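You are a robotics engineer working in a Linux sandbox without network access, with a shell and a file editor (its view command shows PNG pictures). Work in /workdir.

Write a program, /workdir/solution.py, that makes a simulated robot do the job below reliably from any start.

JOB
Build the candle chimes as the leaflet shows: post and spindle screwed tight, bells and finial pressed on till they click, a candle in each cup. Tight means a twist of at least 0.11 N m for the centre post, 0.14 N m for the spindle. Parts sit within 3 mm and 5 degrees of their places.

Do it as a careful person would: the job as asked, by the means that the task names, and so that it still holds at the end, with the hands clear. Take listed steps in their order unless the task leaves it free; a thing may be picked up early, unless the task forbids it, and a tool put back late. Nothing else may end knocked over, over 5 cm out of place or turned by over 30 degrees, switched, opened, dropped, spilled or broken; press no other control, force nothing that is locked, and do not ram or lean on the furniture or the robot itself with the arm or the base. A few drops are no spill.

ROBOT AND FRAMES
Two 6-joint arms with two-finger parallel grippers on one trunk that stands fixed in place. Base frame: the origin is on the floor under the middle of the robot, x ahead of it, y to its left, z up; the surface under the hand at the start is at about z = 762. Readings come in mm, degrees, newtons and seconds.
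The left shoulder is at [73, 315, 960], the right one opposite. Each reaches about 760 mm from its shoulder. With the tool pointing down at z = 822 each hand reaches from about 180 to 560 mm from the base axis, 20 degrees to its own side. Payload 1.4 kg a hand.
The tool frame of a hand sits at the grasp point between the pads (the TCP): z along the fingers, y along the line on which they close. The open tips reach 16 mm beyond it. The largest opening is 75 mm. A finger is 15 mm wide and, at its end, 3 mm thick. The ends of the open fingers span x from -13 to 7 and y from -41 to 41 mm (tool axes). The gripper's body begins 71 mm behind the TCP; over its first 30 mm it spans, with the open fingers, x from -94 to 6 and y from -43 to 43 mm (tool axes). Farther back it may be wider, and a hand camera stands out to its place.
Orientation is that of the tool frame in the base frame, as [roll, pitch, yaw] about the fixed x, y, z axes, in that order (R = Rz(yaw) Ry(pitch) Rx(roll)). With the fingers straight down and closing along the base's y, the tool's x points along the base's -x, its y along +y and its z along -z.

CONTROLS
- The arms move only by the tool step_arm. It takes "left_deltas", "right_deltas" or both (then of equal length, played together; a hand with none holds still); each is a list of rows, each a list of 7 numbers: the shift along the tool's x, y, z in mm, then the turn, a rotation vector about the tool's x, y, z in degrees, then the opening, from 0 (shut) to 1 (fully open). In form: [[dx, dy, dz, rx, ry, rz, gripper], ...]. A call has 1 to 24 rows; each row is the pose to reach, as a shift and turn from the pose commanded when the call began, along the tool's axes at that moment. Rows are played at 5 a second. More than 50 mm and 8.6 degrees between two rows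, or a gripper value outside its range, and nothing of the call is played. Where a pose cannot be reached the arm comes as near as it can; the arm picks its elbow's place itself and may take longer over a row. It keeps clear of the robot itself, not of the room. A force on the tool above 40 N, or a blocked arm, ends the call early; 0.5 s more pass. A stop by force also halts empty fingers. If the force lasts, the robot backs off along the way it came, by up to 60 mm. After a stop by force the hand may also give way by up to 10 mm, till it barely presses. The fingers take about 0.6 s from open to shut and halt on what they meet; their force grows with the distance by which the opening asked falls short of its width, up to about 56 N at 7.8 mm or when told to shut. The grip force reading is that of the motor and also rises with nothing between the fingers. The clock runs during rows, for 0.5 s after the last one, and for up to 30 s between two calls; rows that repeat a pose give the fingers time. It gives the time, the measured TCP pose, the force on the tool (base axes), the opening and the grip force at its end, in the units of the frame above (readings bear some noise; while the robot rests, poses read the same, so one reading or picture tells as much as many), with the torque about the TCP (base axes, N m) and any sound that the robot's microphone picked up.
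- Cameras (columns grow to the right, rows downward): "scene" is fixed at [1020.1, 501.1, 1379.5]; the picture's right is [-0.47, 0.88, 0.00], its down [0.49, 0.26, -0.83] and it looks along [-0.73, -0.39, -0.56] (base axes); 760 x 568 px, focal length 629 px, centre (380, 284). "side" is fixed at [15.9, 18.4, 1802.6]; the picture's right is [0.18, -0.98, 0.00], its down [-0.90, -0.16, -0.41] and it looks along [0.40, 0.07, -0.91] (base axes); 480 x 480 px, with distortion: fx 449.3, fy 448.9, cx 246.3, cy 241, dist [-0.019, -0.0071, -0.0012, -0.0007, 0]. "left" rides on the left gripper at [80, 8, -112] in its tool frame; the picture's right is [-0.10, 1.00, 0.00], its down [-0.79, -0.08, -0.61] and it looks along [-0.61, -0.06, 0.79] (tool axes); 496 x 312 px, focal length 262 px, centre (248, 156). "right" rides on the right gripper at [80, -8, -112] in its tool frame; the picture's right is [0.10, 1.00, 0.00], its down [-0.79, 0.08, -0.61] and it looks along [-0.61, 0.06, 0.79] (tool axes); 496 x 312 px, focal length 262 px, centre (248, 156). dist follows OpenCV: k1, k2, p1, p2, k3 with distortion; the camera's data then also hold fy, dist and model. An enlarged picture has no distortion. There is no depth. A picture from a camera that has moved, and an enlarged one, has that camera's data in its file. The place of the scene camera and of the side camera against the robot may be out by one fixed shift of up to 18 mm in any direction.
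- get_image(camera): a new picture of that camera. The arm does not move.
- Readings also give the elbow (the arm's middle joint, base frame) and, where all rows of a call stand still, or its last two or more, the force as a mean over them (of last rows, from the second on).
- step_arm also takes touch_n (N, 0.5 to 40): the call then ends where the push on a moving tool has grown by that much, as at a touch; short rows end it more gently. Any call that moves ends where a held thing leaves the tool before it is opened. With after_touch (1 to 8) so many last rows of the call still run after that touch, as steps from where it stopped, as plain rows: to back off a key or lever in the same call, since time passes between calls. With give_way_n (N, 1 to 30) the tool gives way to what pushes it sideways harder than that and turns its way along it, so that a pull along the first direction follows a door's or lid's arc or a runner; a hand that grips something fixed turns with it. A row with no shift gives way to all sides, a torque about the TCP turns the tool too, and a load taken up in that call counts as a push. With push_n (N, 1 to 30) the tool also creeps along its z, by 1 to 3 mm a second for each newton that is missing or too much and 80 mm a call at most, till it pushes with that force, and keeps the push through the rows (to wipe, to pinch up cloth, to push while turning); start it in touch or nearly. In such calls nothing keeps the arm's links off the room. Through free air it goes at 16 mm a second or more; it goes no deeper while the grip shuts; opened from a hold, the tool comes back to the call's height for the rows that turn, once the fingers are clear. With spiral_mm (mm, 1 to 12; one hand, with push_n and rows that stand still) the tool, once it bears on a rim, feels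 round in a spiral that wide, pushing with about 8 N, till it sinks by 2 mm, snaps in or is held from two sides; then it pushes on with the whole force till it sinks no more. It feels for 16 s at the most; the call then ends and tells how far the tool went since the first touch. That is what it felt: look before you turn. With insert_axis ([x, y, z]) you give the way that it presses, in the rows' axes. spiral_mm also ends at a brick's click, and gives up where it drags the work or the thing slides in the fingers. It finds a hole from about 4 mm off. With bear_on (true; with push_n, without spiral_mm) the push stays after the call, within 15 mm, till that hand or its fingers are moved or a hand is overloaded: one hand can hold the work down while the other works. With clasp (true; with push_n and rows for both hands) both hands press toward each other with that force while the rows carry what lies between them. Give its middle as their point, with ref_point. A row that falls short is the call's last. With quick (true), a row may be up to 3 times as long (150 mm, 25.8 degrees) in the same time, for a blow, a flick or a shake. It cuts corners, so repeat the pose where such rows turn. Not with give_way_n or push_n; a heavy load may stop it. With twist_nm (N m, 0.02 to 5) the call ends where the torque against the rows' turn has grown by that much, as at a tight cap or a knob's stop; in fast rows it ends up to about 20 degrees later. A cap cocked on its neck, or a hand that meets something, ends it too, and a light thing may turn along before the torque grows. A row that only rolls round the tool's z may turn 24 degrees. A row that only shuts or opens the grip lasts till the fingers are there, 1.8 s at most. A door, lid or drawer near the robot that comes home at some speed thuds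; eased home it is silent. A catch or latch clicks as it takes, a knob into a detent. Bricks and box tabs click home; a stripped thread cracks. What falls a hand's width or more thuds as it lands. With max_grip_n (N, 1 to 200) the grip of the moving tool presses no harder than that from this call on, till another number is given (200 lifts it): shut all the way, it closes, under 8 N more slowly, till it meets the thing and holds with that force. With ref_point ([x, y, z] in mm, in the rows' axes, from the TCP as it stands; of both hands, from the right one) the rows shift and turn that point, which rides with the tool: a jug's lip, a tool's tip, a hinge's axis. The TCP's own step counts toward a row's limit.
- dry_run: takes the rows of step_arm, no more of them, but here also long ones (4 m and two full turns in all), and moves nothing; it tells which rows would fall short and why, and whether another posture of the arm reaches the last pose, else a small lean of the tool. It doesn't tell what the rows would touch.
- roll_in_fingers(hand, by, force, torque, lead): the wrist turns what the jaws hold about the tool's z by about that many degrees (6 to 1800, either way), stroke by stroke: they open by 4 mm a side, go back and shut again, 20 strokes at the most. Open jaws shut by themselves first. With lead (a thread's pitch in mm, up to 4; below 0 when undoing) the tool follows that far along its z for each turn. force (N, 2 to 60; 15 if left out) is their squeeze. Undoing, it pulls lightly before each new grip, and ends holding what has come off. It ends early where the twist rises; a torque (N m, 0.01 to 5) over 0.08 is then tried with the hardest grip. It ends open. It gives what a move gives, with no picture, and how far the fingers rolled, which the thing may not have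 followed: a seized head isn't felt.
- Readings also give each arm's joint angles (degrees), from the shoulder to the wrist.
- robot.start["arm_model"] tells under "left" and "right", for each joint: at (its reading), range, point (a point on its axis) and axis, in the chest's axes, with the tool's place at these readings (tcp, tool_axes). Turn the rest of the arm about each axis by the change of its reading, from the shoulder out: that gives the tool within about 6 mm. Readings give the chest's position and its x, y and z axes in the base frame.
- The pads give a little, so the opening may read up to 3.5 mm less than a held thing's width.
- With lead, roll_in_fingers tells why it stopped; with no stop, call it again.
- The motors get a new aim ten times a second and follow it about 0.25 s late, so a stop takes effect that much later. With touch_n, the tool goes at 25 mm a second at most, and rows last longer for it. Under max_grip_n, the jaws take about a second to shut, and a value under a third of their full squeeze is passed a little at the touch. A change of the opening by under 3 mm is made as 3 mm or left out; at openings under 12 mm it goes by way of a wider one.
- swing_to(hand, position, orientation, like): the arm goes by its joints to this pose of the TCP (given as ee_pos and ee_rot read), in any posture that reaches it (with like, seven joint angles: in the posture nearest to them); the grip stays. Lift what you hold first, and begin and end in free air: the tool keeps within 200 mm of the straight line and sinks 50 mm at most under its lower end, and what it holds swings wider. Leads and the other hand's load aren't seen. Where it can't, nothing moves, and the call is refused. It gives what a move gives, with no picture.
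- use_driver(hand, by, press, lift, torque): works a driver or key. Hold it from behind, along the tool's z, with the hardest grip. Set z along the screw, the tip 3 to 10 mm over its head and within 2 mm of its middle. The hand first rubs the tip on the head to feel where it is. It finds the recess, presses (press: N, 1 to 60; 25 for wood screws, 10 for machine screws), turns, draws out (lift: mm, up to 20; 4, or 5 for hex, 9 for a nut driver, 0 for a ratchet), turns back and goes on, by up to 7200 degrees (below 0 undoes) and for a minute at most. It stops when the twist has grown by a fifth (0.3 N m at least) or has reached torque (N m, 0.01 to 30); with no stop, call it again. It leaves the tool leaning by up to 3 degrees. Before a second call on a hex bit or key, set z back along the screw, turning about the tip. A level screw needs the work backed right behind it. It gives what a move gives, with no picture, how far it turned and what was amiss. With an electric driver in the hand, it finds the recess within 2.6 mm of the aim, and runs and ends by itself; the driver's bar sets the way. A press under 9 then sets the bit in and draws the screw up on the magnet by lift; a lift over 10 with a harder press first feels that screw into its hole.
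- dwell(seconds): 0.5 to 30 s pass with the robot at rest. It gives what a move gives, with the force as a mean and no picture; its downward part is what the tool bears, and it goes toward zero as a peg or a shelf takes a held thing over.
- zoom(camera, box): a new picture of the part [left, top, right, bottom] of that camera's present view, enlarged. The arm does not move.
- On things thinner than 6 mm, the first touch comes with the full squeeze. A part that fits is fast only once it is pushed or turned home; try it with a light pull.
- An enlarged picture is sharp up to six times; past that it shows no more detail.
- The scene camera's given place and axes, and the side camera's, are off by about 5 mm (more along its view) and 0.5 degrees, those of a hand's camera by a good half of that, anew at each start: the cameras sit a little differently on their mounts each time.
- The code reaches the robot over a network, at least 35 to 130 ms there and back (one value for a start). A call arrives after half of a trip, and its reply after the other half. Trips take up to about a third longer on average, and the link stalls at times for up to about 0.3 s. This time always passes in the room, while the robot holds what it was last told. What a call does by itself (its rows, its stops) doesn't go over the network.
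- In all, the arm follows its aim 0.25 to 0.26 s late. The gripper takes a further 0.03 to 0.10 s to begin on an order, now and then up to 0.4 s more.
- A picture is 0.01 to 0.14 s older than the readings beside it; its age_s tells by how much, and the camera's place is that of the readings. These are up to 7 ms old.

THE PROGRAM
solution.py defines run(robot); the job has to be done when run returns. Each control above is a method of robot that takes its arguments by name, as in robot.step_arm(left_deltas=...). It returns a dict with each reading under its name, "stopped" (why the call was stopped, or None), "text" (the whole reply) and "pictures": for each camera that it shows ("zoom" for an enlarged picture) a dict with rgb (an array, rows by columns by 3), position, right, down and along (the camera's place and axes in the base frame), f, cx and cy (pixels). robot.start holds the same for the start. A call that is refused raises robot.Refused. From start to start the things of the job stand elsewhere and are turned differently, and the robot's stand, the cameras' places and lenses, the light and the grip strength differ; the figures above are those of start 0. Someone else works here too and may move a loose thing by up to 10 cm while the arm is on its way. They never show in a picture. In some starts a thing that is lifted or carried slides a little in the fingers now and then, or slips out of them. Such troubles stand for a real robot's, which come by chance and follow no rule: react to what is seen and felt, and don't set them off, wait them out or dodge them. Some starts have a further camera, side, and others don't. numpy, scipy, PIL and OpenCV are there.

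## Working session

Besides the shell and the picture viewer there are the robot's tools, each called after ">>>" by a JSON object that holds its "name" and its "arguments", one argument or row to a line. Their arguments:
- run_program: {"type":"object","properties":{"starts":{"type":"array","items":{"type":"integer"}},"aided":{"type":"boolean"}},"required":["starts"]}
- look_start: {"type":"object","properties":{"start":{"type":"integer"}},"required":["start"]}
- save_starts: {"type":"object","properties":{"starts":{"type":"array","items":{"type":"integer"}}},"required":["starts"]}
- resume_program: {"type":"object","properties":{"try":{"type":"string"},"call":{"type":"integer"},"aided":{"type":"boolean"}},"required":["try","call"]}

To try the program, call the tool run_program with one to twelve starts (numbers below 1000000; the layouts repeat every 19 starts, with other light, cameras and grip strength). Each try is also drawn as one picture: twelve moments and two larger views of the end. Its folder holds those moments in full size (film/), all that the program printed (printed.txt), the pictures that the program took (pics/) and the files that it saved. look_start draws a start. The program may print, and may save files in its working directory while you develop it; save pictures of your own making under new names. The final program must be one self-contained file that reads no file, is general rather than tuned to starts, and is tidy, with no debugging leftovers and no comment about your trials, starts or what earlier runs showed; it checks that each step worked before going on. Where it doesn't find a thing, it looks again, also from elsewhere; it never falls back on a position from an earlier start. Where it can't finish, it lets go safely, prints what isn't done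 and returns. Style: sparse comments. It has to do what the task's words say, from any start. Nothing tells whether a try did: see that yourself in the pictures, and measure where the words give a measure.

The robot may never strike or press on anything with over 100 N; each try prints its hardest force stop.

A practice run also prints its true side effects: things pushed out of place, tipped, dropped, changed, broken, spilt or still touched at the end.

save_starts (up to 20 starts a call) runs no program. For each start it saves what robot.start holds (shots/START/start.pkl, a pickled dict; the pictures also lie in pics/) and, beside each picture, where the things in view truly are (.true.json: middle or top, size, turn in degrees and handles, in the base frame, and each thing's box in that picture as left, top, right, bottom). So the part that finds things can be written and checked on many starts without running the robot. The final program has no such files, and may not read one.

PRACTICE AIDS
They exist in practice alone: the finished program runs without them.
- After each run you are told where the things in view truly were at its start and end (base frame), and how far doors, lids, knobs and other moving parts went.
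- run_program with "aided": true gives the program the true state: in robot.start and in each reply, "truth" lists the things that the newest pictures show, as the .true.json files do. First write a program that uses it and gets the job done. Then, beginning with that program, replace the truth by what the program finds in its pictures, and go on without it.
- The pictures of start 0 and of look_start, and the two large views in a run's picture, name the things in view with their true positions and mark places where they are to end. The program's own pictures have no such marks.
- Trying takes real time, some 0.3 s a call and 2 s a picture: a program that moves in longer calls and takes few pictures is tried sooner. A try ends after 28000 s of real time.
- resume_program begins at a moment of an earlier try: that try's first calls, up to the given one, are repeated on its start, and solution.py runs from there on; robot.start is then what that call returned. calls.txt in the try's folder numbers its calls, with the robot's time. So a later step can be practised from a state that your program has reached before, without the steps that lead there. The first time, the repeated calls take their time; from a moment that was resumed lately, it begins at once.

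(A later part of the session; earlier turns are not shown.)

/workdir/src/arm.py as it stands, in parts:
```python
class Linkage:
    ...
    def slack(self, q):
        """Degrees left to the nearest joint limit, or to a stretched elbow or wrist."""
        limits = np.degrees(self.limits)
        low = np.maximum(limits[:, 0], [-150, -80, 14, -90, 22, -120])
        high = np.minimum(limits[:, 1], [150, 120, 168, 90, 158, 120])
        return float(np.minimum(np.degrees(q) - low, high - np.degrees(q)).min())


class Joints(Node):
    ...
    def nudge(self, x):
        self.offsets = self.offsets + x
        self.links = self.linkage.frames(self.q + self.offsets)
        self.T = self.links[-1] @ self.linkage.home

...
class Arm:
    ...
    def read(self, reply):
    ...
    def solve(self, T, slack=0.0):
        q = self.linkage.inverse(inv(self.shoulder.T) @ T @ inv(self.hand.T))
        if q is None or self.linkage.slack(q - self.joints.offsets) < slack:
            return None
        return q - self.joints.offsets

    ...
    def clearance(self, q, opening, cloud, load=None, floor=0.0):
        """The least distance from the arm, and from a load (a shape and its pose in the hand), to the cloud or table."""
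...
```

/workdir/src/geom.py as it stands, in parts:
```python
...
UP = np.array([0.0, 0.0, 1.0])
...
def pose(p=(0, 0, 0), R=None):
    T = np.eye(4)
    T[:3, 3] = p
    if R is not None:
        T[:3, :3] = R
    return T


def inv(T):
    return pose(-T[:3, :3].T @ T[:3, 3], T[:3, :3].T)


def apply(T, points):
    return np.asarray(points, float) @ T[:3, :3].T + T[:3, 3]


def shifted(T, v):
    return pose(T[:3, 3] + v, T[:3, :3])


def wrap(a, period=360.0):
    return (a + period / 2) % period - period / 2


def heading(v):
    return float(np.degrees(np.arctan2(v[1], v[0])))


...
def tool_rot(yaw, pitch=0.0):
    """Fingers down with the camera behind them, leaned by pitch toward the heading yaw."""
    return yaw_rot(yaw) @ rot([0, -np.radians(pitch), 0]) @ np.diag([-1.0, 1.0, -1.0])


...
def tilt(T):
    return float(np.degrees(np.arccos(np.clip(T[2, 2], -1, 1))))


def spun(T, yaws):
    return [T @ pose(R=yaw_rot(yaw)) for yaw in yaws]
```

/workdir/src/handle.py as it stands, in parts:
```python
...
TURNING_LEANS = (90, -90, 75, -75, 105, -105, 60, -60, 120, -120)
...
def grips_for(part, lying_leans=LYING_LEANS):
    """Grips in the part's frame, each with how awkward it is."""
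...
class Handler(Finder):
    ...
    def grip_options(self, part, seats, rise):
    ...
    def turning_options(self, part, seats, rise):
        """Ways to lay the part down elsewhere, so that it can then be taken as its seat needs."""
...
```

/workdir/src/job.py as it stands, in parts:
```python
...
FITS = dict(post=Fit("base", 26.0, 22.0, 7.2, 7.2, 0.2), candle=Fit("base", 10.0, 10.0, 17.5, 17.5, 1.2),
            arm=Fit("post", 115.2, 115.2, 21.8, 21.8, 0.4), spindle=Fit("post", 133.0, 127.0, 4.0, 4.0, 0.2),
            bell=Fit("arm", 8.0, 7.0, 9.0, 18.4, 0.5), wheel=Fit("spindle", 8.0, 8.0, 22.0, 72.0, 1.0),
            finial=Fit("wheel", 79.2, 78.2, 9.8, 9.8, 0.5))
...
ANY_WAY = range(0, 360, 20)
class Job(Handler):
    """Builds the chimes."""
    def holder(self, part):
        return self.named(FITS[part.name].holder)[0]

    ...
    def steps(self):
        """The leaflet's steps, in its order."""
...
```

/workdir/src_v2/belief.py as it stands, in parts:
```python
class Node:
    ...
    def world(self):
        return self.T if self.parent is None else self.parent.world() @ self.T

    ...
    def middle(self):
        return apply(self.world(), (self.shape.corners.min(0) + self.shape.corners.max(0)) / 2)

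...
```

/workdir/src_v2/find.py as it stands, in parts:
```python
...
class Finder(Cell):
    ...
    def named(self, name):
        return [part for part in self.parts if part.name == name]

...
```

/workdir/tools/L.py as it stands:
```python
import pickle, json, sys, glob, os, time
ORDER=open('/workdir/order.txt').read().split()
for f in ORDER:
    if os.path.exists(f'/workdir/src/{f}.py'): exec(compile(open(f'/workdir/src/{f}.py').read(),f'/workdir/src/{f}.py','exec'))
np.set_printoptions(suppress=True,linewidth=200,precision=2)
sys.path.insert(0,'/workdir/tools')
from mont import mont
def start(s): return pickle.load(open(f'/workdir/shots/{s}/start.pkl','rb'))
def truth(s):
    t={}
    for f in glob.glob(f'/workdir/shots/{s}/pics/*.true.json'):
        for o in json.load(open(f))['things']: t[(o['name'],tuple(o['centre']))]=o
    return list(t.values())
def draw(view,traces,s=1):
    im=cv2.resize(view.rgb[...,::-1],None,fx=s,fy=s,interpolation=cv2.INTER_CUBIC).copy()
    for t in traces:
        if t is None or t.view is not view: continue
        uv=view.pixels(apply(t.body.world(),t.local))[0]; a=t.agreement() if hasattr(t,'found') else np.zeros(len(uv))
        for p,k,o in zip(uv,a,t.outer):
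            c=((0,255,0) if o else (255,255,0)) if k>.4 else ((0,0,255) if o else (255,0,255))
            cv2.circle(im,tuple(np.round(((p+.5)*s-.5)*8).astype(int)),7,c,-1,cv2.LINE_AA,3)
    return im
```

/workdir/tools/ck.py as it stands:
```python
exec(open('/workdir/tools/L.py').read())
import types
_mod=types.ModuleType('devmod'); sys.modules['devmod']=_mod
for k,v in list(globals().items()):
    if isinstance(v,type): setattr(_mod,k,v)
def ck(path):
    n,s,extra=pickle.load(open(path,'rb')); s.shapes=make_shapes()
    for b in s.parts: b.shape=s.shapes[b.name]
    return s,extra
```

>>> {"name": "run_program", "arguments": {
  "starts": [13,14,15,16,17,18],
  "aided": true
}}

```text
start 13: the program ran to its end; ended at 75 s after 42 calls; force stops 0; side effects: none; picture: runs/020_start13/film.png
truly, at the start (base frame, mm): chime base middle [417.0, 8.0, 779.0], turned 165.0 degrees; chime candle middle [438.0, 322.0, 818.0], turned -92.0 degrees; chime candle middle [436.0, 277.0, 818.0], turned -92.0 degrees; chime candle middle [435.0, 232.0, 818.0], turned -92.0 degrees; chime candle middle [434.0, 187.0, 818.0], turned -92.0 degrees; bell arm middle [274.0, -20.0, 775.0], turned -78.0 degrees; vane wheel middle [440.0, -292.0, 806.0], turned 64.0 degrees; centre post middle [405.0, -139.0, 830.0], turned -101.0 degrees; spindle middle [284.0, -240.0, 773.0], turned 168.0 degrees; bell middle [343.0, 207.0, 777.0], turned -141.0 degrees; bell middle [556.0, 233.0, 777.0], turned 60.0 degrees; flame finial middle [406.0, 495.0, 771.0], turned -165.0 degrees; candle rack middle [436.0, 255.0, 775.0], turned -92.0 degrees; flapjack middle [523.0, 744.0, 779.0], turned -170.0 degrees
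truly, at the end (base frame, mm): chime base middle [417.0, 8.0, 779.0], turned 165.0 degrees; chime candle middle [438.0, 322.0, 818.0], turned -92.0 degrees; chime candle middle [436.0, 277.0, 818.0], turned -92.0 degrees; chime candle middle [435.0, 232.0, 818.0], turned -92.0 degrees; chime candle middle [434.0, 187.0, 818.0], turned -92.0 degrees; bell arm middle [274.0, -20.0, 775.0], turned -78.0 degrees; vane wheel middle [440.0, -292.0, 806.0], turned 64.0 degrees; centre post middle [405.0, -139.0, 830.0], turned -101.0 degrees; spindle middle [284.0, -240.0, 773.0], turned 168.0 degrees; bell middle [343.0, 207.0, 777.0], turned -141.0 degrees; bell middle [556.0, 233.0, 777.0], turned 60.0 degrees; flame finial middle [406.0, 495.0, 771.0], turned -165.0 degrees; candle rack middle [436.0, 255.0, 775.0], turned -92.0 degrees; tea light box middle [30.0, -670.0, 757.0], turned 178.0 degrees; votive box middle [-85.0, -570.0, 761.0], turned 176.0 degrees

start 14: the program ran to its end; ended at 75 s after 43 calls; force stops 0; side effects: none; picture: runs/020_start14/film.png
truly, at the start (base frame, mm): chime base middle [404.0, 9.0, 779.0], turned 29.0 degrees; chime candle middle [521.0, 317.0, 818.0], turned -66.0 degrees; chime candle middle [539.0, 275.0, 818.0], turned -66.0 degrees; chime candle middle [557.0, 234.0, 818.0], turned -66.0 degrees; chime candle middle [575.0, 193.0, 818.0], turned -66.0 degrees; bell arm middle [310.0, -171.0, 775.0], turned -174.0 degrees; vane wheel middle [377.0, -323.0, 806.0], turned 99.0 degrees; centre post middle [558.0, -111.0, 830.0], turned -92.0 degrees; spindle middle [469.0, -170.0, 773.0], turned 58.0 degrees; bell middle [418.0, 220.0, 777.0], turned -60.0 degrees; bell middle [327.0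, 365.0, 777.0], turned -115.0 degrees; flame finial middle [292.0, 265.0, 771.0], turned -129.0 degrees; candle rack middle [548.0, 255.0, 775.0], turned -66.0 degrees; flapjack middle [573.0, 694.0, 779.0], turned -171.0 degrees; leaflet middle [730.0, -147.0, 895.0], turned -96.0 degrees
truly, at the end (base frame, mm): chime base middle [404.0, 9.0, 779.0], turned 29.0 degrees; chime candle middle [521.0, 317.0, 818.0], turned -66.0 degrees; chime candle middle [539.0, 275.0, 818.0], turned -66.0 degrees; chime candle middle [557.0, 234.0, 818.0], turned -66.0 degrees; chime candle middle [575.0, 193.0, 818.0], turned -66.0 degrees; bell arm middle [310.0, -171.0, 775.0], turned -174.0 degrees; vane wheel middle [377.0, -323.0, 806.0], turned 99.0 degrees; centre post middle [558.0, -111.0, 830.0], turned -92.0 degrees; spindle middle [469.0, -170.0, 773.0], turned 58.0 degrees; bell middle [418.0, 220.0, 777.0], turned -60.0 degrees; bell middle [327.0, 365.0, 777.0], turned -115.0 degrees; flame finial middle [292.0, 265.0, 771.0], turned -129.0 degrees; travel candle middle [70.0, -620.0, 758.0], turned -168.0 degrees; tea light box middle [80.0, -720.0, 757.0], turned 178.0 degrees; candle rack middle [548.0, 255.0, 775.0], turned -66.0 degrees; flapjack middle [573.0, 694.0, 779.0], turned -171.0 degrees

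start 15: the program ran to its end; ended at 73 s after 43 calls; force stops 0; side effects: none; picture: runs/020_start15/film.png
truly, at the start (base frame, mm): chime base middle [374.0, 3.0, 779.0], turned 41.0 degrees; chime candle middle [502.0, 298.0, 818.0], turned -82.0 degrees; chime candle middle [509.0, 253.0, 818.0], turned -82.0 degrees; chime candle middle [515.0, 209.0, 818.0], turned -82.0 degrees; chime candle middle [521.0, 164.0, 818.0], turned -82.0 degrees; bell arm middle [298.0, -298.0, 775.0], turned 126.0 degrees; vane wheel middle [480.0, -266.0, 806.0], turned 88.0 degrees; centre post middle [430.0, -143.0, 830.0], turned -100.0 degrees; spindle middle [354.0, -182.0, 773.0], turned -105.0 degrees; bell middle [428.0, 172.0, 777.0], turned 40.0 degrees; bell middle [300.0, 229.0, 777.0], turned -55.0 degrees; flame finial middle [364.0, 232.0, 771.0], turned 68.0 degrees; candle rack middle [512.0, 231.0, 775.0], turned -82.0 degrees; leaflet middle [682.0, -144.0, 895.0], turned -95.0 degrees
truly, at the end (base frame, mm): chime base middle [374.0, 3.0, 779.0], turned 41.0 degrees; chime candle middle [502.0, 298.0, 818.0], turned -82.0 degrees; chime candle middle [509.0, 253.0, 818.0], turned -82.0 degrees; chime candle middle [515.0, 209.0, 818.0], turned -82.0 degrees; chime candle middle [521.0, 164.0, 818.0], turned -82.0 degrees; bell arm middle [298.0, -298.0, 775.0], turned 126.0 degrees; vane wheel middle [480.0, -266.0, 806.0], turned 88.0 degrees; centre post middle [430.0, -143.0, 830.0], turned -100.0 degrees; spindle middle [354.0, -182.0, 773.0], turned -105.0 degrees; bell middle [428.0, 172.0, 777.0], turned 40.0 degrees; bell middle [300.0, 229.0, 777.0], turned -55.0 degrees; flame finial middle [364.0, 232.0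, 771.0], turned 68.0 degrees; travel candle middle [70.0, -570.0, 758.0], turned -168.0 degrees; tea light box middle [80.0, -670.0, 757.0], turned 178.0 degrees; votive box middle [-35.0, -570.0, 761.0], turned 176.0 degrees; candle rack middle [512.0, 231.0, 775.0], turned -82.0 degrees

start 16: the program ran to its end; ended at 77 s after 42 calls; force stops 0; side effects: none; picture: runs/020_start16/film.png
truly, at the start (base frame, mm): chime base middle [455.0, 27.0, 779.0], turned 92.0 degrees; chime candle middle [491.0, 434.0, 818.0], turned -75.0 degrees; chime candle middle [502.0, 391.0, 818.0], turned -75.0 degrees; chime candle middle [513.0, 347.0, 818.0], turned -75.0 degrees; chime candle middle [525.0, 304.0, 818.0], turned -75.0 degrees; bell arm middle [302.0, -181.0, 775.0], turned 71.0 degrees; vane wheel middle [461.0, -255.0, 806.0], turned 177.0 degrees; centre post middle [513.0, -132.0, 830.0], turned -88.0 degrees; spindle middle [349.0, 166.0, 773.0], turned -138.0 degrees; bell middle [262.0, 211.0, 777.0], turned -38.0 degrees; bell middle [419.0, 404.0, 777.0], turned -142.0 degrees; flame finial middle [475.0, 210.0, 771.0], turned -68.0 degrees; candle rack middle [508.0, 369.0, 775.0], turned -75.0 degrees
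truly, at the end (base frame, mm): chime base middle [455.0, 27.0, 779.0], turned 92.0 degrees; chime candle middle [491.0, 434.0, 818.0], turned -75.0 degrees; chime candle middle [502.0, 391.0, 818.0], turned -75.0 degrees; chime candle middle [513.0, 347.0, 818.0], turned -75.0 degrees; chime candle middle [525.0, 304.0, 818.0], turned -75.0 degrees; bell arm middle [302.0, -181.0, 775.0], turned 71.0 degrees; vane wheel middle [461.0, -255.0, 806.0], turned 177.0 degrees; centre post middle [513.0, -132.0, 830.0], turned -88.0 degrees; spindle middle [349.0, 166.0, 773.0], turned -138.0 degrees; bell middle [262.0, 211.0, 777.0], turned -38.0 degrees; bell middle [419.0, 404.0, 777.0], turned -142.0 degrees; flame finial middle [475.0, 210.0, 771.0], turned -68.0 degrees; travel candle middle [70.0, -520.0, 758.0], turned -168.0 degrees; tea light box middle [80.0, -620.0, 757.0], turned 178.0 degrees; candle rack middle [508.0, 369.0, 775.0], turned -75.0 degrees; votive box middle [-35.0, -520.0, 761.0], turned 176.0 degrees

start 17: the program ran to its end; ended at 79 s after 46 calls; force stops 0; side effects: none; picture: runs/020_start17/film.png
truly, at the start (base frame, mm): chime base middle [499.0, 72.0, 779.0], turned -167.0 degrees; chime candle middle [633.0, 403.0, 818.0], turned -113.0 degrees; chime candle middle [616.0, 362.0, 818.0], turned -113.0 degrees; chime candle middle [598.0, 320.0, 818.0], turned -113.0 degrees; chime candle middle [581.0, 279.0, 818.0], turned -113.0 degrees; bell arm middle [318.0, -89.0, 775.0], turned -92.0 degrees; vane wheel middle [459.0, -231.0, 806.0], turned -15.0 degrees; centre post middle [534.0, -68.0, 830.0], turned -108.0 degrees; spindle middle [433.0, -88.0, 773.0], turned 125.0 degrees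; bell middle [333.0, 282.0, 777.0], turned -17.0 degrees; bell middle [339.0, 162.0, 777.0], turned -90.0 degrees; flame finial middle [390.0, 419.0, 771.0], turned -171.0 degrees; candle rack middle [607.0, 341.0, 775.0], turned -113.0 degrees
truly, at the end (base frame, mm): chime base middle [499.0, 72.0, 779.0], turned -167.0 degrees; chime candle middle [633.0, 403.0, 818.0], turned -113.0 degrees; chime candle middle [616.0, 362.0, 818.0], turned -113.0 degrees; chime candle middle [598.0, 320.0, 818.0], turned -113.0 degrees; chime candle middle [581.0, 279.0, 818.0], turned -113.0 degrees; bell arm middle [318.0, -89.0, 775.0], turned -92.0 degrees; vane wheel middle [459.0, -231.0, 806.0], turned -15.0 degrees; centre post middle [534.0, -68.0, 830.0], turned -108.0 degrees; spindle middle [433.0, -88.0, 773.0], turned 125.0 degrees; bell middle [333.0, 282.0, 777.0], turned -17.0 degrees; bell middle [339.0, 162.0, 777.0], turned -90.0 degrees; flame finial middle [390.0, 419.0, 771.0], turned -171.0 degrees; travel candle middle [120.0, -520.0, 758.0], turned -168.0 degrees; tea light box middle [130.0, -620.0, 757.0], turned 178.0 degrees; candle rack middle [607.0, 341.0, 775.0], turned -113.0 degrees

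start 18: the program ran to its end; ended at 80 s after 47 calls; force stops 0; side effects: none; picture: runs/020_start18/film.png
truly, at the start (base frame, mm): chime base middle [408.0, 61.0, 779.0], turned -100.0 degrees; chime candle middle [381.0, 377.0, 818.0], turned -80.0 degrees; chime candle middle [389.0, 333.0, 818.0], turned -80.0 degrees; chime candle middle [397.0, 289.0, 818.0], turned -80.0 degrees; chime candle middle [405.0, 244.0, 818.0], turned -80.0 degrees; bell arm middle [219.0, -39.0, 775.0], turned 95.0 degrees; vane wheel middle [308.0, -259.0, 806.0], turned -175.0 degrees; centre post middle [443.0, -109.0, 830.0], turned -83.0 degrees; spindle middle [345.0, -127.0, 773.0], turned -151.0 degrees; bell middle [599.0, 282.0, 777.0], turned -113.0 degrees; bell middle [260.0, 189.0, 777.0], turned -51.0 degrees; flame finial middle [271.0, 122.0, 771.0], turned 100.0 degrees; candle rack middle [393.0, 311.0, 775.0], turned -80.0 degrees; leaflet middle [689.0, -27.0, 895.0], turned -103.0 degrees
truly, at the end (base frame, mm): chime base middle [408.0, 61.0, 779.0], turned -100.0 degrees; chime candle middle [381.0, 377.0, 818.0], turned -80.0 degrees; chime candle middle [389.0, 333.0, 818.0], turned -80.0 degrees; chime candle middle [397.0, 289.0, 818.0], turned -80.0 degrees; chime candle middle [405.0, 244.0, 818.0], turned -80.0 degrees; bell arm middle [219.0, -39.0, 775.0], turned 95.0 degrees; vane wheel middle [308.0, -259.0, 806.0], turned -175.0 degrees; centre post middle [443.0, -109.0, 830.0], turned -83.0 degrees; spindle middle [345.0, -127.0, 773.0], turned -151.0 degrees; bell middle [599.0, 282.0, 777.0], turned -113.0 degrees; bell middle [260.0, 189.0, 777.0], turned -51.0 degrees; flame finial middle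 [271.0, 122.0, 771.0], turned 100.0 degrees; candle rack middle [393.0, 311.0, 775.0], turned -80.0 degrees; travel candle middle [20.0, -570.0, 758.0], turned -168.0 degrees; tea light box middle [30.0, -670.0, 757.0], turned 178.0 degrees; votive box middle [-85.0, -570.0, 761.0], turned 176.0 degrees
```

>>> {"name": "run_program", "arguments": {
  "starts": [2,10],
  "aided": true
}}

```text
start 2: the program ran to its end; ended at 87 s after 55 calls; force stops 0; side effects: none; picture: runs/021_start2/film.png
truly, at the start (base frame, mm): chime base middle [311.0, 26.0, 779.0], turned -85.0 degrees; chime candle middle [291.0, 319.0, 818.0], turned -87.0 degrees; chime candle middle [293.0, 274.0, 818.0], turned -87.0 degrees; chime candle middle [295.0, 229.0, 818.0], turned -87.0 degrees; chime candle middle [297.0, 184.0, 818.0], turned -87.0 degrees; bell arm middle [202.0, -203.0, 775.0], turned -83.0 degrees; vane wheel middle [384.0, -224.0, 806.0], turned 112.0 degrees; centre post middle [336.0, -90.0, 830.0], turned -105.0 degrees; spindle middle [463.0, -3.0, 773.0], turned -142.0 degrees; bell middle [361.0, 393.0, 777.0], turned -21.0 degrees; bell middle [486.0, 495.0, 777.0], turned -176.0 degrees; flame finial middle [272.0, 396.0, 771.0], turned 22.0 degrees; candle rack middle [294.0, 251.0, 775.0], turned -87.0 degrees; leaflet middle [620.0, 14.0, 895.0], turned -85.0 degrees
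truly, at the end (base frame, mm): chime base middle [311.0, 26.0, 779.0], turned -85.0 degrees; chime candle middle [291.0, 319.0, 818.0], turned -87.0 degrees; chime candle middle [293.0, 274.0, 818.0], turned -87.0 degrees; chime candle middle [295.0, 229.0, 818.0], turned -87.0 degrees; chime candle middle [297.0, 184.0, 818.0], turned -87.0 degrees; bell arm middle [202.0, -203.0, 775.0], turned -83.0 degrees; vane wheel middle [384.0, -224.0, 806.0], turned 112.0 degrees; centre post middle [336.0, -90.0, 830.0], turned -105.0 degrees; spindle middle [463.0, -3.0, 773.0], turned -142.0 degrees; bell middle [361.0, 393.0, 777.0], turned -21.0 degrees; bell middle [486.0, 495.0, 777.0], turned -176.0 degrees; flame finial middle [272.0, 396.0, 771.0], turned 22.0 degrees; candle rack middle [294.0, 251.0, 775.0], turned -87.0 degrees; flapjack middle [473.0, 794.0, 779.0], turned -171.0 degrees

start 10: the program ran to its end; ended at 82 s after 48 calls; force stops 0; side effects: none; picture: runs/021_start10/film.png
truly, at the start (base frame, mm): chime base middle [434.0, 12.0, 779.0], turned 19.0 degrees; chime candle middle [423.0, 290.0, 818.0], turned -88.0 degrees; chime candle middle [425.0, 245.0, 818.0], turned -88.0 degrees; chime candle middle [427.0, 200.0, 818.0], turned -88.0 degrees; chime candle middle [428.0, 155.0, 818.0], turned -88.0 degrees; bell arm middle [323.0, -198.0, 775.0], turned -4.0 degrees; vane wheel middle [307.0, -314.0, 806.0], turned -70.0 degrees; centre post middle [424.0, -171.0, 830.0], turned -127.0 degrees; spindle middle [236.0, -98.0, 773.0], turned -73.0 degrees; bell middle [320.0, 193.0, 777.0], turned 92.0 degrees; bell middle [212.0, 130.0, 777.0], turned 55.0 degrees; flame finial middle [574.0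, 193.0, 771.0], turned 141.0 degrees; candle rack middle [426.0, 223.0, 775.0], turned -88.0 degrees; leaflet middle [696.0, -108.0, 895.0], turned -84.0 degrees
truly, at the end (base frame, mm): chime base middle [434.0, 12.0, 779.0], turned 19.0 degrees; chime candle middle [423.0, 290.0, 818.0], turned -88.0 degrees; chime candle middle [425.0, 245.0, 818.0], turned -88.0 degrees; chime candle middle [427.0, 200.0, 818.0], turned -88.0 degrees; chime candle middle [428.0, 155.0, 818.0], turned -88.0 degrees; bell arm middle [323.0, -198.0, 775.0], turned -4.0 degrees; vane wheel middle [307.0, -314.0, 806.0], turned -70.0 degrees; centre post middle [424.0, -171.0, 830.0], turned -127.0 degrees; spindle middle [236.0, -98.0, 773.0], turned -73.0 degrees; bell middle [320.0, 193.0, 777.0], turned 92.0 degrees; bell middle [212.0, 130.0, 777.0], turned 55.0 degrees; flame finial middle [574.0, 193.0, 771.0], turned 141.0 degrees; candle rack middle [426.0, 223.0, 775.0], turned -88.0 degrees; flapjack middle [523.0, 694.0, 779.0], turned -171.0 degrees; flapjack middle [556.0, 700.0, 779.0], turned -171.0 degrees
```

```bash
cd /workdir && mkdir -p cks && cp runs/016_start0/ck_0.pkl cks/0.pkl && for s in 1 3 4 5 6 7 8 9 11 12; do cp runs/017_start$s/ck_0.pkl cks/$s.pkl; done; for s in 13 14 15 16 17 18; do cp runs/020_start$s/ck_0.pkl cks/$s.pkl; done; for s in 2 10; do cp runs/021_start$s/ck_0.pkl cks/$s.pkl; done; ls cks; for s in 13 14 15 16 17 18; do grep BELIEF runs/020_start$s/log.txt | head -1; done; grep -h BELIEF runs/021_start*/log.txt
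```

```text
0.pkl
1.pkl
10.pkl
11.pkl
12.pkl
13.pkl
14.pkl
15.pkl
16.pkl
17.pkl
18.pkl
2.pkl
3.pkl
4.pkl
5.pkl
6.pkl
7.pkl
8.pkl
9.pkl
BELIEF base 409,10,778 y74 t0; leaflet 676,-60,894 y-78 t0; rack 427,257,775 y88 t0; candle 425,189,818 y88 t0; candle 427,234,818 y88 t0; candle 428,279,817 y88 t0; candle 429,324,817 y88 t0; wheel 432,-290,806 y64 t0; post 397,-136,830 y13 t0; arm 266,-18,775 y101 t0; spindle 276,-238,772 y-82 t89; finial 396,498,771 y14 t94; bell 548,236,777 y0 t0; bell 334,209,776 y0 t0; 
BELIEF base 412,20,778 y30 t0; leaflet 740,-128,894 y-95 t0; rack 555,268,775 y114 t0; candle 582,206,817 y114 t0; candle 564,247,817 y114 t0; candle 545,288,818 y114 t0; candle 527,329,818 y114 t0; post 568,-99,830 y15 t0; arm 319,-161,775 y6 t0; spindle 479,-158,773 y0 t89; finial 297,274,770 y50 t95; bell 331,376,777 y0 t0; bell 424,231,777 y0 t0; wheel 388,-312,806 y99 t0; 
BELIEF base 374,3,778 y41 t0; leaflet 684,-144,894 y-95 t0; rack 511,233,775 y98 t0; candle 521,166,818 y98 t0; candle 515,211,818 y98 t0; candle 508,255,817 y98 t0; candle 502,299,817 y98 t0; wheel 482,-264,806 y88 t0; post 432,-142,830 y13 t0; arm 300,-299,775 y126 t0; spindle 356,-182,772 y2 t89; finial 364,232,771 y-114 t93; bell 299,229,777 y0 t0; bell 428,173,776 y0 t0; 
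BELIEF base 451,26,778 y1 t0; leaflet 720,60,894 y-77 t0; rack 506,369,775 y104 t0; candle 522,303,817 y104 t0; candle 511,347,818 y104 t0; candle 500,391,818 y104 t0; candle 489,434,818 y104 t0; wheel 457,-256,806 y57 t0; post 509,-133,830 y17 t0; arm 297,-182,775 y70 t0; spindle 346,166,773 y-95 t88; finial 472,209,770 y111 t95; bell 417,404,776 y0 t0; bell 258,211,777 y0 t0; 
BELIEF base 498,71,778 y13 t0; leaflet 776,4,894 y-105 t0; rack 604,342,775 y67 t0; candle 578,280,817 y67 t0; candle 596,321,818 y67 t0; candle 613,363,818 y67 t0; candle 630,404,818 y67 t0; post 534,-67,830 y0 t0; arm 318,-90,775 y88 t0; spindle 433,-89,772 y-127 t89; finial 385,417,771 y10 t94; bell 336,160,776 y0 t0; bell 330,280,777 y0 t0; wheel 460,-231,806 y104 t0; 
BELIEF base 405,59,778 y79 t0; leaflet 696,-28,894 y-103 t0; rack 391,309,775 y100 t0; candle 402,242,818 y100 t0; candle 395,287,818 y100 t0; candle 387,331,818 y100 t0; candle 379,375,817 y100 t0; wheel 304,-261,806 y65 t0; post 440,-111,830 y28 t0; arm 215,-41,775 y94 t0; finial 267,120,770 y-78 t95; bell 257,186,777 y0 t0; bell 596,280,776 y0 t0; spindle 341,-129,772 y-26 t89; 
BELIEF base 425,17,778 y19 t0; leaflet 692,-100,894 y-84 t0; rack 416,228,774 y92 t0; candle 419,161,817 y92 t0; candle 417,206,817 y92 t0; candle 415,251,818 y92 t0; candle 414,296,818 y92 t0; wheel 299,-310,806 y50 t0; post 416,-166,830 y29 t0; arm 315,-194,775 y-3 t0; finial 565,198,771 y-39 t94; bell 202,135,777 y0 t0; bell 310,198,777 y0 t0; spindle 226,-88,771 y101 t90; 
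BELIEF base 425,17,778 y19 t0; leaflet 692,-100,894 y-84 t0; rack 416,228,774 y92 t0; candle 419,161,817 y92 t0; candle 417,206,817 y92 t0; candle 415,251,818 y92 t0; candle 414,296,818 y92 t0; wheel 299,-310,806 y50 t0; post 416,-166,830 y29 t0; arm 315,-194,775 y-3 t0; finial 565,198,771 y-39 t94; bell 202,135,777 y0 t0; bell 310,198,777 y0 t0; spindle 226,-88,771 y101 t90; 
BELIEF base 311,24,778 y4 t0; leaflet 620,12,894 y-86 t0; rack 294,250,775 y92 t0; candle 297,183,817 y92 t0; candle 295,228,818 y92 t0; candle 293,273,818 y92 t0; candle 291,318,818 y92 t0; wheel 383,-226,806 y111 t0; post 335,-91,830 y8 t0; arm 201,-204,775 y96 t0; spindle 463,-4,773 y-61 t88; bell 487,494,777 y0 t0; bell 362,393,777 y0 t0; finial 270,396,771 y-159 t94; 
BELIEF base 311,24,778 y4 t0; leaflet 620,12,894 y-86 t0; rack 294,250,775 y92 t0; candle 297,183,817 y92 t0; candle 295,228,818 y92 t0; candle 293,273,818 y92 t0; candle 291,318,818 y92 t0; wheel 383,-226,806 y111 t0; post 335,-91,830 y8 t0; arm 201,-204,775 y96 t0; spindle 463,-4,773 y-61 t88; bell 487,494,777 y0 t0; bell 362,393,777 y0 t0; finial 270,396,771 y-159 t94; 
```

```bash
cd /workdir && cp -r src src_v3 && cat > tools/reach.py <<'E'
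exec(open('/workdir/tools/ck.py').read())
job,_=ck('/workdir/cks/5.pkl')
arm=job.arms[0]
print(np.degrees(arm.linkage.limits)); print(arm.linkage.points, np.degrees(arm.joints.offsets))
for z in (775,820,860,900):
    out=[]
    for r in range(440,680,20):
        for lean in range(-10,80,2):
            T=pose([73+r,315,z],tool_rot(0,lean))
            if arm.solve(T,5) is not None: out.append((r,lean)); break
    print(z,out)
for s in range(19):
    job,_=ck(f'/workdir/cks/{s}.pkl')
    t=''
    for n in('spindle','finial'):
        p=job.named(n)[0]; T=p.world(); c=apply(T,UP*8); h=heading(T[:3,2])
        t+=' %s %4d,%4d ax%5d:'%(n,*c[:2],h)
        for a in job.arms:
            d=c-a.mount[:3,3]; t+=' %s r%d rel%4d'%(a.name[0],np.hypot(*d[:2]),wrap(h-heading(d)))
        t+=' |'
    print('%2d'%s,t)
E
export OMP_NUM_THREADS=1 OPENBLAS_NUM_THREADS=1; python3 tools/reach.py
```

```text
[[-148.  173.]
 [ -88.  118.]
 [   2.  175.]
 [ -88.   88.]
 [   2.  178.]
 [-118.  118.]]
[[  0.    0.    0. ]
 [ 15.   13.3  40.9]
 [ 29.7  26.4 304.2]
 [218.1 194.  299.7]
 [247.9 220.6 225.9]
 [218.1 194.9 190.4]] [-0.6  -0.66  1.33 -1.04 -1.25 -1.39]
775 [(440, -6), (460, -2), (480, 2), (500, 8), (520, 12), (540, 16), (560, 22), (580, 26), (600, 30), (620, 36), (640, 40), (660, 46)]
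820 [(440, -4), (460, 0), (480, 4), (500, 10), (520, 14), (540, 18), (560, 24), (580, 28), (600, 32), (620, 38), (640, 42), (660, 48)]
860 [(440, 0), (460, 2), (480, 6), (500, 12), (520, 16), (540, 20), (560, 26), (580, 30), (600, 34), (620, 38), (640, 44), (660, 48)]
900 [(440, 4), (460, 6), (480, 10), (500, 14), (520, 20), (540, 24), (560, 28), (580, 32), (600, 36), (620, 42), (640, 46), (660, 50)]
 0  spindle  274,-173 ax  -49: l r520 rel  16 r r248 rel -79 | finial  369, 469 ax   -7: l r352 rel -36 r r829 rel -75 |
 1  spindle  205, -44 ax   50: l r373 rel 118 r r294 rel  -9 | finial  537, 378 ax   53: l r483 rel  44 r r829 rel  -1 |
 2  spindle  476,  25 ax -114: l r499 rel -80 r r528 rel-152 | finial  258, 391 ax   22: l r218 rel  -2 r r719 rel -51 |
 3  spindle  353, 159 ax  101: l r325 rel 126 r r545 rel  43 | finial  241, 202 ax   -1: l r206 rel  26 r r534 rel -72 |
 4  spindle  486, -57 ax  149: l r556 rel-170 r r490 rel 119 | finial  233, 171 ax   52: l r215 rel  89 r r501 rel -17 |
 5  spindle  600,-150 ax  178: l r703 rel-142 r r561 rel 162 | finial  592, 319 ax   84: l r532 rel  82 r r816 rel  35 |
 6  spindle  260, -90 ax   18: l r438 rel  81 r r289 rel -28 | finial  356, 261 ax  138: l r298 rel 146 r r634 rel  76 |
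 7  spindle  299,-166 ax  -18: l r524 rel  44 r r274 rel -47 | finial  378, 295 ax   48: l r318 rel  48 r r675 rel -13 |
 8  spindle  260,  29 ax  -88: l r336 rel -34 r r386 rel-146 | finial  267, 485 ax -137: l r277 rel-179 r r812 rel 147 |
 9  spindle  525,  55 ax  -68: l r526 rel -40 r r585 rel-105 | finial  298, 395 ax  110: l r256 rel  88 r r735 rel  38 |
10  spindle  200, -69 ax  -36: l r395 rel  32 r r270 rel -94 | finial  575, 190 ax  141: l r527 rel 153 r r711 rel  98 |
11  spindle  186, -18 ax -106: l r342 rel -38 r r308 rel-172 | finial  453, 259 ax   84: l r395 rel  90 r r684 rel  29 |
12  spindle  471,-331 ax   90: l r753 rel 147 r r412 rel  94 | finial  212, 375 ax  -52: l r170 rel -78 r r692 rel-129 |
13  spindle  306,-230 ax -165: l r585 rel-100 r r256 rel 178 | finial  408, 501 ax -165: l r403 rel 164 r r874 rel 127 |
14  spindle  465,-187 ax   63: l r633 rel 114 r r420 rel  48 | finial  305, 284 ax -128: l r246 rel-124 r r634 rel 164 |
15  spindle  343,-152 ax  -65: l r533 rel  -7 r r319 rel -93 | finial  359, 221 ax   67: l r310 rel  82 r r601 rel   7 |
16  spindle  353, 197 ax -102: l r311 rel -83 r r577 rel-161 | finial  468, 221 ax  -68: l r415 rel -57 r r662 rel-120 |
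17  spindle  460,-105 ax  148: l r570 rel-166 r r445 rel 122 | finial  398, 419 ax -170: l r358 rel 170 r r795 rel 124 |
18  spindle  355,-100 ax -115: l r497 rel -62 r r356 rel-149 | finial  270, 107 ax  100: l r284 rel 143 r r458 rel  37 |
```

```bash
cd /workdir && cat > tools/plan2.py <<'E'
exec(open('/workdir/tools/ck.py').read())
def parked(job):
    for a in job.arms:
        q=a.solve(pose([250, 470 * a.sign, 985], tool_rot(40 * a.sign, 10))); a.joints.q=q; a.joints.nudge(np.zeros(6)); a.aimed=q
        for k,l in a.links.items(): l.T=a.joints.links[k]
def gd(T): return 'lean %d/%d'%(180-tilt(T),wrap(heading(T[:3,1])-90))
def load(s):
    job,_=ck(f'/workdir/cks/{s}.pkl'); parked(job)
    class R: start=start(s)
    fresh=Job(R()); job.stand=fresh.stand
    for k,v in vars(fresh).items():
        if not hasattr(job,k): setattr(job,k,v)
    return job
def plan(job,only=None):
    out=[]
    for st in job.steps():
        p=st[2]; spot=st[3] if len(st)>3 else (0,0); fit=FITS[p.name]; h=job.holder(p); yaws=ANY_WAY
        if p.name=='arm': yaws=heading((inv(h.world()) @ job.base.world())[:3, 0])+np.arange(0,360,90)
        seats=spun(h.world()@pose([*spot,fit.landing]),yaws); seat=seats[0]
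        if only is None or p.name in only:
            t=time.process_time(); o=sorted(job.grip_options(p,seats,fit.over+16),key=lambda o:-o[0])
            txt='%s %s'%(p.name[:4],'%d%s'%(o[0][0],o[0][1].name[0]) if o else 'NONE')
            if o and only: txt+=' '+gd(o[0][2][0])
            if (not o or o[0][0]<68) and p.parent is None:
                u=sorted(job.turning_options(p,seats,fit.over+16),key=lambda o:-o[0])
                txt+=' turn %s'%('%d%s %s'%(u[0][0]/1.3,u[0][1].name[0],gd(u[0][2][0])) if u else 'NONE')
            out.append(txt+(' (%.0fs)'%(time.process_time()-t) if time.process_time()-t>3 else ''))
        p.parent=h; p.T=inv(h.world())@shifted(seat,UP*(fit.home-fit.landing))
    return out
if __name__=='__main__':
    only=sys.argv[2].split(',') if len(sys.argv)>2 else None
    for s in (range(19) if sys.argv[1]=='all' else map(int,sys.argv[1].split(','))):
        print('%2d'%s,'; '.join(plan(load(s),only)),flush=True)
E
export OMP_NUM_THREADS=1 OPENBLAS_NUM_THREADS=1; (python3 tools/plan2.py 0,1,2,3,4,5,6,7,8,9 > /tmp/a.txt 2>&1 & python3 tools/plan2.py 10,11,12,13,14,15,16,17,18 > /tmp/b.txt 2>&1; wait); cat /tmp/a.txt /tmp/b.txt
```

```text
 0 post 96r; cand 96l; cand 95l; cand 94l; cand 91l; arm 81l; spin 82r; bell 85l; bell 85l; whee 82r; fini 77l
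 1 post 97r; cand 97l; cand 93l; cand 95l; cand 92l; arm 77l; spin 87r; bell 82r; bell 87l; whee 83r; fini NONE turn 82l lean 10/53
 2 post 96r; cand 96l; cand 98l; cand 98l; cand 91l; arm 53r turn 72r lean 11/-83; spin 73r; bell 87l; bell 87l; whee 84r; fini 82l
 3 post 97r; cand 97l; cand 95l; cand 95l; cand 90l; arm 71l; spin 72l; bell 86l; bell 87l; whee 83r; fini 83l
 4 post 97r; cand 97l; cand 94l; cand 95l; cand 88l; arm 80l; spin 76r; bell 87l; bell 86l; whee 82l; fini 79l
 5 post 95r; cand 94l; cand 97l; cand 91l; cand 93l; arm 81l; spin 70r; bell 86l; bell 86l; whee 80r; fini NONE turn NONE
 6 post 96r; cand 94l; cand 90l; cand 96l; cand 90l; arm 80l; spin 87r; bell 87l; bell 85l; whee 82r; fini 53l turn 78l lean 20/-41
 7 post 97r; cand 91l; cand 86r; cand 92l; cand 91l; arm 76r; spin 84r; bell 83l; bell 86l; whee 84r; fini 84l
 8 post 97l; cand 95l; cand 95l; cand 93l; cand 93l; arm 79l; spin 83l; bell 86l; bell 87l; whee 81r; fini NONE turn 81l lean 4/42
 9 post 94r; cand 93l; cand 91l; cand 94l; cand 92l; arm 78r; spin NONE turn NONE; bell 84l; bell 86l; whee 82r; fini 81l
10 post 97r; cand 94l; cand 93l; cand 93l; cand 92l; arm 79r; spin 82r; bell 83r; bell 87l; whee 81l; fini NONE turn 80l lean 19/-38
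11 post 97r; cand 99l; cand 98l; cand 98l; cand 89l; arm 75l; spin NONE turn NONE; bell 85l; bell 82l; whee 82l; fini 77l
12 post 97r; cand 91l; cand 94l; cand 93l; cand 92l; arm 78r; spin 84r; bell 87l; bell 84l; whee 82l; fini 82l
13 post 97r; cand 96l; cand 96l; cand 94l; cand 91l; arm 82l; spin NONE turn 83r lean 14/14; bell 87l; bell 86l; whee 82r; fini 68l
14 post 94r; cand 88l; cand 95l; cand 90l; cand 93l; arm 78r; spin 82r; bell 86l; bell 86l; whee 80l; fini 77l
15 post 97r; cand 95l; cand 96l; cand 92l; cand 92l; arm 82r; spin 63r turn 87r lean 0/-65; bell 85l; bell 86l; whee 83r; fini 82l
16 post 96r; cand 75l; cand 92l; cand 94l; cand 92l; arm 76l; spin 77l; bell 84l; bell 86r; whee 82r; fini 82l
17 post 93r; cand 91l; cand 58l; cand 93l; cand 89l; arm 77l; spin 73l; bell 82l; bell 87l; whee 81l; fini 64l turn 83l lean 4/9
18 post 97r; cand 97l; cand 98l; cand 96l; cand 92l; arm 83l; spin NONE turn 82r lean 14/64; bell 85l; bell 87l; whee 83l; fini 76r
```

```bash
cd /workdir && cat > /tmp/d.py <<'E'
__name__='x'
exec(open('/workdir/tools/plan2.py').read())
for s in (9,11):
    job=load(s); plan(job,['none']); job=load(s)
    p=job.named('spindle')[0]
    print(s,[(t.name,t.middle().round()) for t in job.things if np.linalg.norm(t.middle()-p.middle())<200])
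    for arm in job.arms:
        cloud=job.cloud(arm,alone=True)
        for (G,aw),l in zip(grips_for(p,TURNING_LEANS),TURNING_LEANS):
            T=p.world()@G; q=arm.solve(T,-40); qa=arm.solve(shifted(T,UP*45),-40)
            if q is None: print(arm.name,l,'unreach'); continue
            near={t.name:arm.clearance(q,43,apply(t.world(),t.shape.cloud),floor=-100) for t in job.things+[job.stand]}
            print(arm.name,l,gd(T),np.degrees(q).round(),'slack %.0f'%arm.linkage.slack(q),qa is not None and '%.0f'%arm.linkage.slack(qa),'clear %.1f'%arm.clearance(q,43,cloud,floor=-6),{k:round(v) for k,v in near.items() if v<20})
E
export OMP_NUM_THREADS=1 OPENBLAS_NUM_THREADS=1; python3 /tmp/d.py
```

```text
9 [('base', array([396., -27., 779.])), ('post', array([551., -88., 830.])), ('bell', array([403., 164., 777.])), ('spindle', array([538.,  26., 773.]))]
left 90 unreach
left -90 lean 0/111 [ 25.  60.  60.  58.  88. 138.] slack -20 -20 clear 9.7 {'spindle': 11}
left 75 unreach
left -75 unreach
left 105 lean 15/-68 [ 29.  66.  47.  54.  79. -37.] slack 33 26 clear 9.7 {'spindle': 11}
left -105 lean 15/111 [ 21.  51.  82.  36.  77. 135.] slack -17 -17 clear 9.5 {'spindle': 11}
left 60 unreach
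left -60 unreach
left 120 lean 30/-68 [ 25.  54.  73.  29.  68. -37.] slack 46 46 clear 9.6 {'spindle': 11}
left -120 lean 30/111 [ 17.  49.  95.  15.  65. 135.] slack -17 -17 clear 9.4 {'spindle': 11}
right 90 unreach
right -90 unreach
right 75 unreach
right -75 unreach
right 105 unreach
right -105 unreach
right 60 unreach
right -60 unreach
right 120 unreach
right -120 unreach
11 [('base', array([304.,  70., 779.])), ('post', array([271., -97., 830.])), ('arm', array([ 205., -242.,  775.])), ('spindle', array([177., -49., 773.]))]
left 90 lean 0/-106 [ 74.  35. 105.  37.  89. -32.] slack 51 42 clear -12.5 {'spindle': 11, 'stand': -12}
left -90 lean 0/73 [ 64.  24. 124.  29.  89. 138.] slack -20 -20 clear -7.7 {'spindle': 11, 'stand': -8}
left 75 lean 14/-106 [ 77.  47.  88.  55.  97. -28.] slack 33 25 clear -9.1 {'spindle': 11, 'stand': -9}
left -75 lean 14/73 [ 70.  32. 110.  48.  98. 145.] slack -27 -27 clear -10.8 {'post': 12, 'spindle': 11, 'stand': -11}
left 105 lean 15/-106 [ 70.  26. 119.  20.  80. -35.] slack 49 53 clear -7.8 {'spindle': 11, 'stand': -8}
left -105 lean 15/73 [ 58.  20. 137.  11.  78. 133.] slack -15 -15 clear -1.7 {'base': 13, 'spindle': 11, 'stand': -2}
left 60 lean 29/-106 [ 80.  62.  67.  75. 103. -23.] slack 13 6 clear -25.1 {'spindle': 11, 'stand': -25}
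left -60 lean 29/73 [ 74.  43.  93.  67. 105. 152.] slack -34 -34 clear -10.1 {'spindle': 11, 'stand': -10}
left 120 lean 30/-106 [ 65.  21. 131.   2.  69. -37.] slack 37 40 clear -7.4 {'spindle': 11, 'stand': -7}
left -120 lean 30/73 [ 51.  23. 145.  -8.  64. 130.] slack -12 -12 clear 0.3 {'base': 0, 'spindle': 11, 'stand': 1}
right 90 unreach
right -90 lean 0/73 [ 66.  33. 111.  39.  89.  -5.] slack 49 41 clear -7.7 {'spindle': 11, 'stand': -8}
right 75 unreach
right -75 lean 14/73 [ 65.  21. 129.  18.  87.  -6.] slack 39 43 clear -10.8 {'spindle': 11, 'stand': -11}
right 105 unreach
right -105 lean 15/73 [66. 46. 91. 59. 91. -4.] slack 29 21 clear -1.7 {'base': 13, 'spindle': 11, 'stand': -2}
right 60 unreach
right -60 lean 29/73 [ 63.  12. 146.  -6.  85.  -6.] slack 22 26 clear -10.1 {'spindle': 11, 'stand': -10}
right 120 unreach
right -120 lean 30/73 [67. 62. 70. 80. 92. -3.] slack 8 1 clear 0.3 {'base': 0, 'spindle': 11, 'stand': 1}
```

```bash
cd /workdir && export OMP_NUM_THREADS=1 OPENBLAS_NUM_THREADS=1; cat exp/probe.py; python3 tools/body.py
```

```text
def run(robot):
    s=Job(robot); rng=np.random.default_rng(int(robot.start['left_ee_pos'][1]*10)); out=[]
    for a in s.arms: s.park(a)
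    while len(out)<330:
        arm=s.arms[rng.integers(2)]; arm.grip=rng.choice([0.55,0.55,0.3])
        p=np.array([rng.uniform(250,290),arm.sign*rng.uniform(-250,420),rng.choice([780,780,rng.uniform(775,930)])])
        T=pose(p,tool_rot(s.azimuth(arm,p)+rng.uniform(-125,125),rng.uniform(-45,60)))
        path=[arm.solve(shifted(T,[-9*k,0,0]),1) for k in range(18)]
        path=list(itertools.takewhile(lambda q:q is not None,path))
        if len(path)<8: continue
        qs=list(np.linspace(arm.aimed,path[0],7)[1:-1])+path
        try: t=robot.dry_run(**{arm.name+'_deltas':s.rows(arm,qs)})['text']
        except robot.Refused as e: t='REF '+str(e)
        out.append((arm.name,arm.grip,qs,t)); _pk.dump(out,open('probe.pkl','wb'))
Counter({'body': 494, "early the arm would meet the robot's": 68, 'early joint 6 at its end (1 is at th': 53, 'free': 35, 'early joint 4 at its end (1 is at th': 6, "early the arm can't take that pose f": 2, 'early joint 4, 6 at its end (1 is at': 1, 'the arm would meet the other a': 1})
[[ 283. -408.  797. -141.   12.    0.   28.   14.   32.   81.  120.   45.   45.]
 [ 187.  242.  877. -133.  -12.    1.   14.   69.   93.  119.  109.   45.   45.]
 [ 229.  208.  853. -124.   22.    1.    1.   16.   38.   75.   91.   45.   45.]
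 [ 238.  132.  780. -115.  -25.    1.   21.   21.   43.   70.   90.   45.   45.]
 [ 222. -136.  782. -110.  -50.    0.   39.   25.   46.   72.   79.   45.   45.]
 [ 210. -375.  846. -106.  -28.    1.   29.   31.   55.   77.   63.   45.   45.]
 [ 242.  -32.  780.  -99.    2.    1.   33.   25.   43.   75.   87.   45.   45.]
 [ 227.  129.  780.  -94.  -37.    1.   36.   27.   46.   72.   75.   45.   45.]
 [ 227. -328.  780.  -89.  -23.    0.   42.   28.   46.   69.   53.   45.   45.]
 [ 214. -205.  837.  -87.   -6.    1.   30.   39.   63.   77.   64.   45.   45.]
 [ 212.  302.  846.  -81.   29.    1.   35.   25.   45.   71.   84.   45.   45.]
 [ 209. -291.  840.  -77.   27.    1.   32.   25.   46.   72.   80.   45.   45.]
 [ 223. -353.  780.  -72.    0.    1.   25.   20.   39.   39.   27.   45.   45.]
 [ 226. -337.  780.  -68.   -4.    1.   25.   21.   39.   31.   18.   45.   45.]
 [ 248. -312.  795.  -64.  -30.    1.   29.   26.   44.   29.   10.   45.   45.]
 [ 238.   19.  780.  -62.  -34.    1.   21.   14.   30.   13.    5.   35.   45.]
 [ 226. -295.  780.  -60.  -10.    1.   23.   18.   37.   19.    5.   45.   45.]
 [ 126. -179.  880.  -55.  -43.    1.    6.   46.   27.   11.   -7.   16.  -14.]
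 [ 211.  199.  780.  -51.    4.    1.   20.   17.   35.   41.   30.   45.   45.]
 [ 194. -279.  780.  -47.   43.    1.   17.   24.   42.   58.   45.   45.   45.]
 [ 195. -112.  871.  -44.   -4.    1.   21.   72.   97.   69.   48.   45.   45.]
 [ 193.  209.  780.  -42.   34.    1.   18.   23.   42.   57.   43.   45.   45.]
 [ 193. -203.  777.  -34.   14.    0.   24.   18.   37.   44.   32.   45.   45.]
 [ 189. -110.  780.  -28.   14.    0.   23.   18.   38.   46.   34.   45.   45.]
 [ 193.  162.  843.  -23.  -16.    0.   20.   37.   60.   60.   45.   45.   43.]
 [ 173.   70.  780.  -18.   43.    1.    8.   31.   51.   62.   50.   45.   45.]
 [ 185.   92.  780.  -14.    1.    1.   18.   18.   36.   39.   27.   45.   45.]
 [ 168.  294.  780.   -9.   41.    0.    9.   35.   56.   65.   54.   45.   45.]
 [ 170.  138.  780.   -3.    3.    0.   16.   16.   35.   39.   29.   45.   45.]
 [ 132.   22.  906.   -1.  -29.    1.   25.   32.    6.   -6.   17.    8.   -3.]
 [ 173.  416.  813.    2.   17.    0.   14.   31.   54.   80.   68.   45.   45.]
 [ 167.  280.  780.    6.   40.    1.    8.   36.   56.   65.   53.   45.   45.]
 [ 186. -396.  780.   11.   -0.    0.   21.   19.   38.   38.   26.   45.   45.]
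 [ 174.  -11.  780.   17.   28.    1.   11.   24.   45.   52.   40.   45.   45.]
 [ 180.  180.  780.   25.   37.    1.   12.   27.   48.   58.   45.   45.   45.]
 [ 191.  399.  780.   33.   10.    1.   17.   17.   37.   43.   32.   45.   45.]
 [ 192.  145.  780.   38.   21.    0.   23.   18.   37.   49.   36.   45.   45.]
 [ 195. -158.  780.   43.   18.    0.   24.   16.   35.   47.   35.   45.   45.]
 [ 212. -339.  780.   46.    3.    1.   22.   18.   37.   41.   29.   45.   45.]
 [ 196.  -64.  780.   49.   43.    0.   23.   24.   43.   59.   46.   45.   45.]
 [ 202. -224.  780.   54.   29.    1.   24.   19.   39.   54.   47.   45.   45.]
 [ 221.  -93.  780.   58.   -1.    1.   24.   21.   39.   37.   24.   45.   45.]
 [ 214.  334.  780.   63.   22.    1.   26.   20.   41.   55.   41.   45.   45.]
 [ 240.  -64.  780.   67.  -45.    1.   22.   14.   27.   20.   13.   34.   45.]
 [ 206. -324.  860.   75.   -6.    1.   29.   60.   85.  103.   91.   45.   45.]
 [ 235. -246.  780.   80.  -52.    1.   28.   21.   34.   47.   47.   29.   45.]
 [ 212. -291.  847.   86.  -24.    1.   27.   34.   58.   48.   47.   45.   45.]
 [ 227.  159.  780.   91.  -56.    0.   45.   29.   47.   73.   74.   43.   24.]
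 [ 236. -223.  780.   96.   45.    1.   32.   22.   33.   64.   75.   11.   38.]
 [ 228. -196.  780.  101.  -36.    1.   34.   25.   44.   70.   78.   45.   45.]
 [ 207. -208.  864.  107.  -26.    0.   37.   46.   69.   82.   78.   45.   45.]
 [ 253.  369.  780.  110.   39.    1.   31.   25.   43.   69.   69.   26.   45.]
 [ 266.   40.  780.  117.   13.    1.   22.   16.   33.   73.  103.   40.   45.]
 [ 244.   64.  780.  129.  -24.    1.   15.   21.   44.   73.  101.   45.   45.]
 [ 272.   75.  780.  133.   -0.    0.   25.   17.   35.   81.  121.   45.   45.]]
[-14.   1.  15.  18.  23.  30.  45.]
[-38. -18.  -0.   7.  22.  34.  41.]
```

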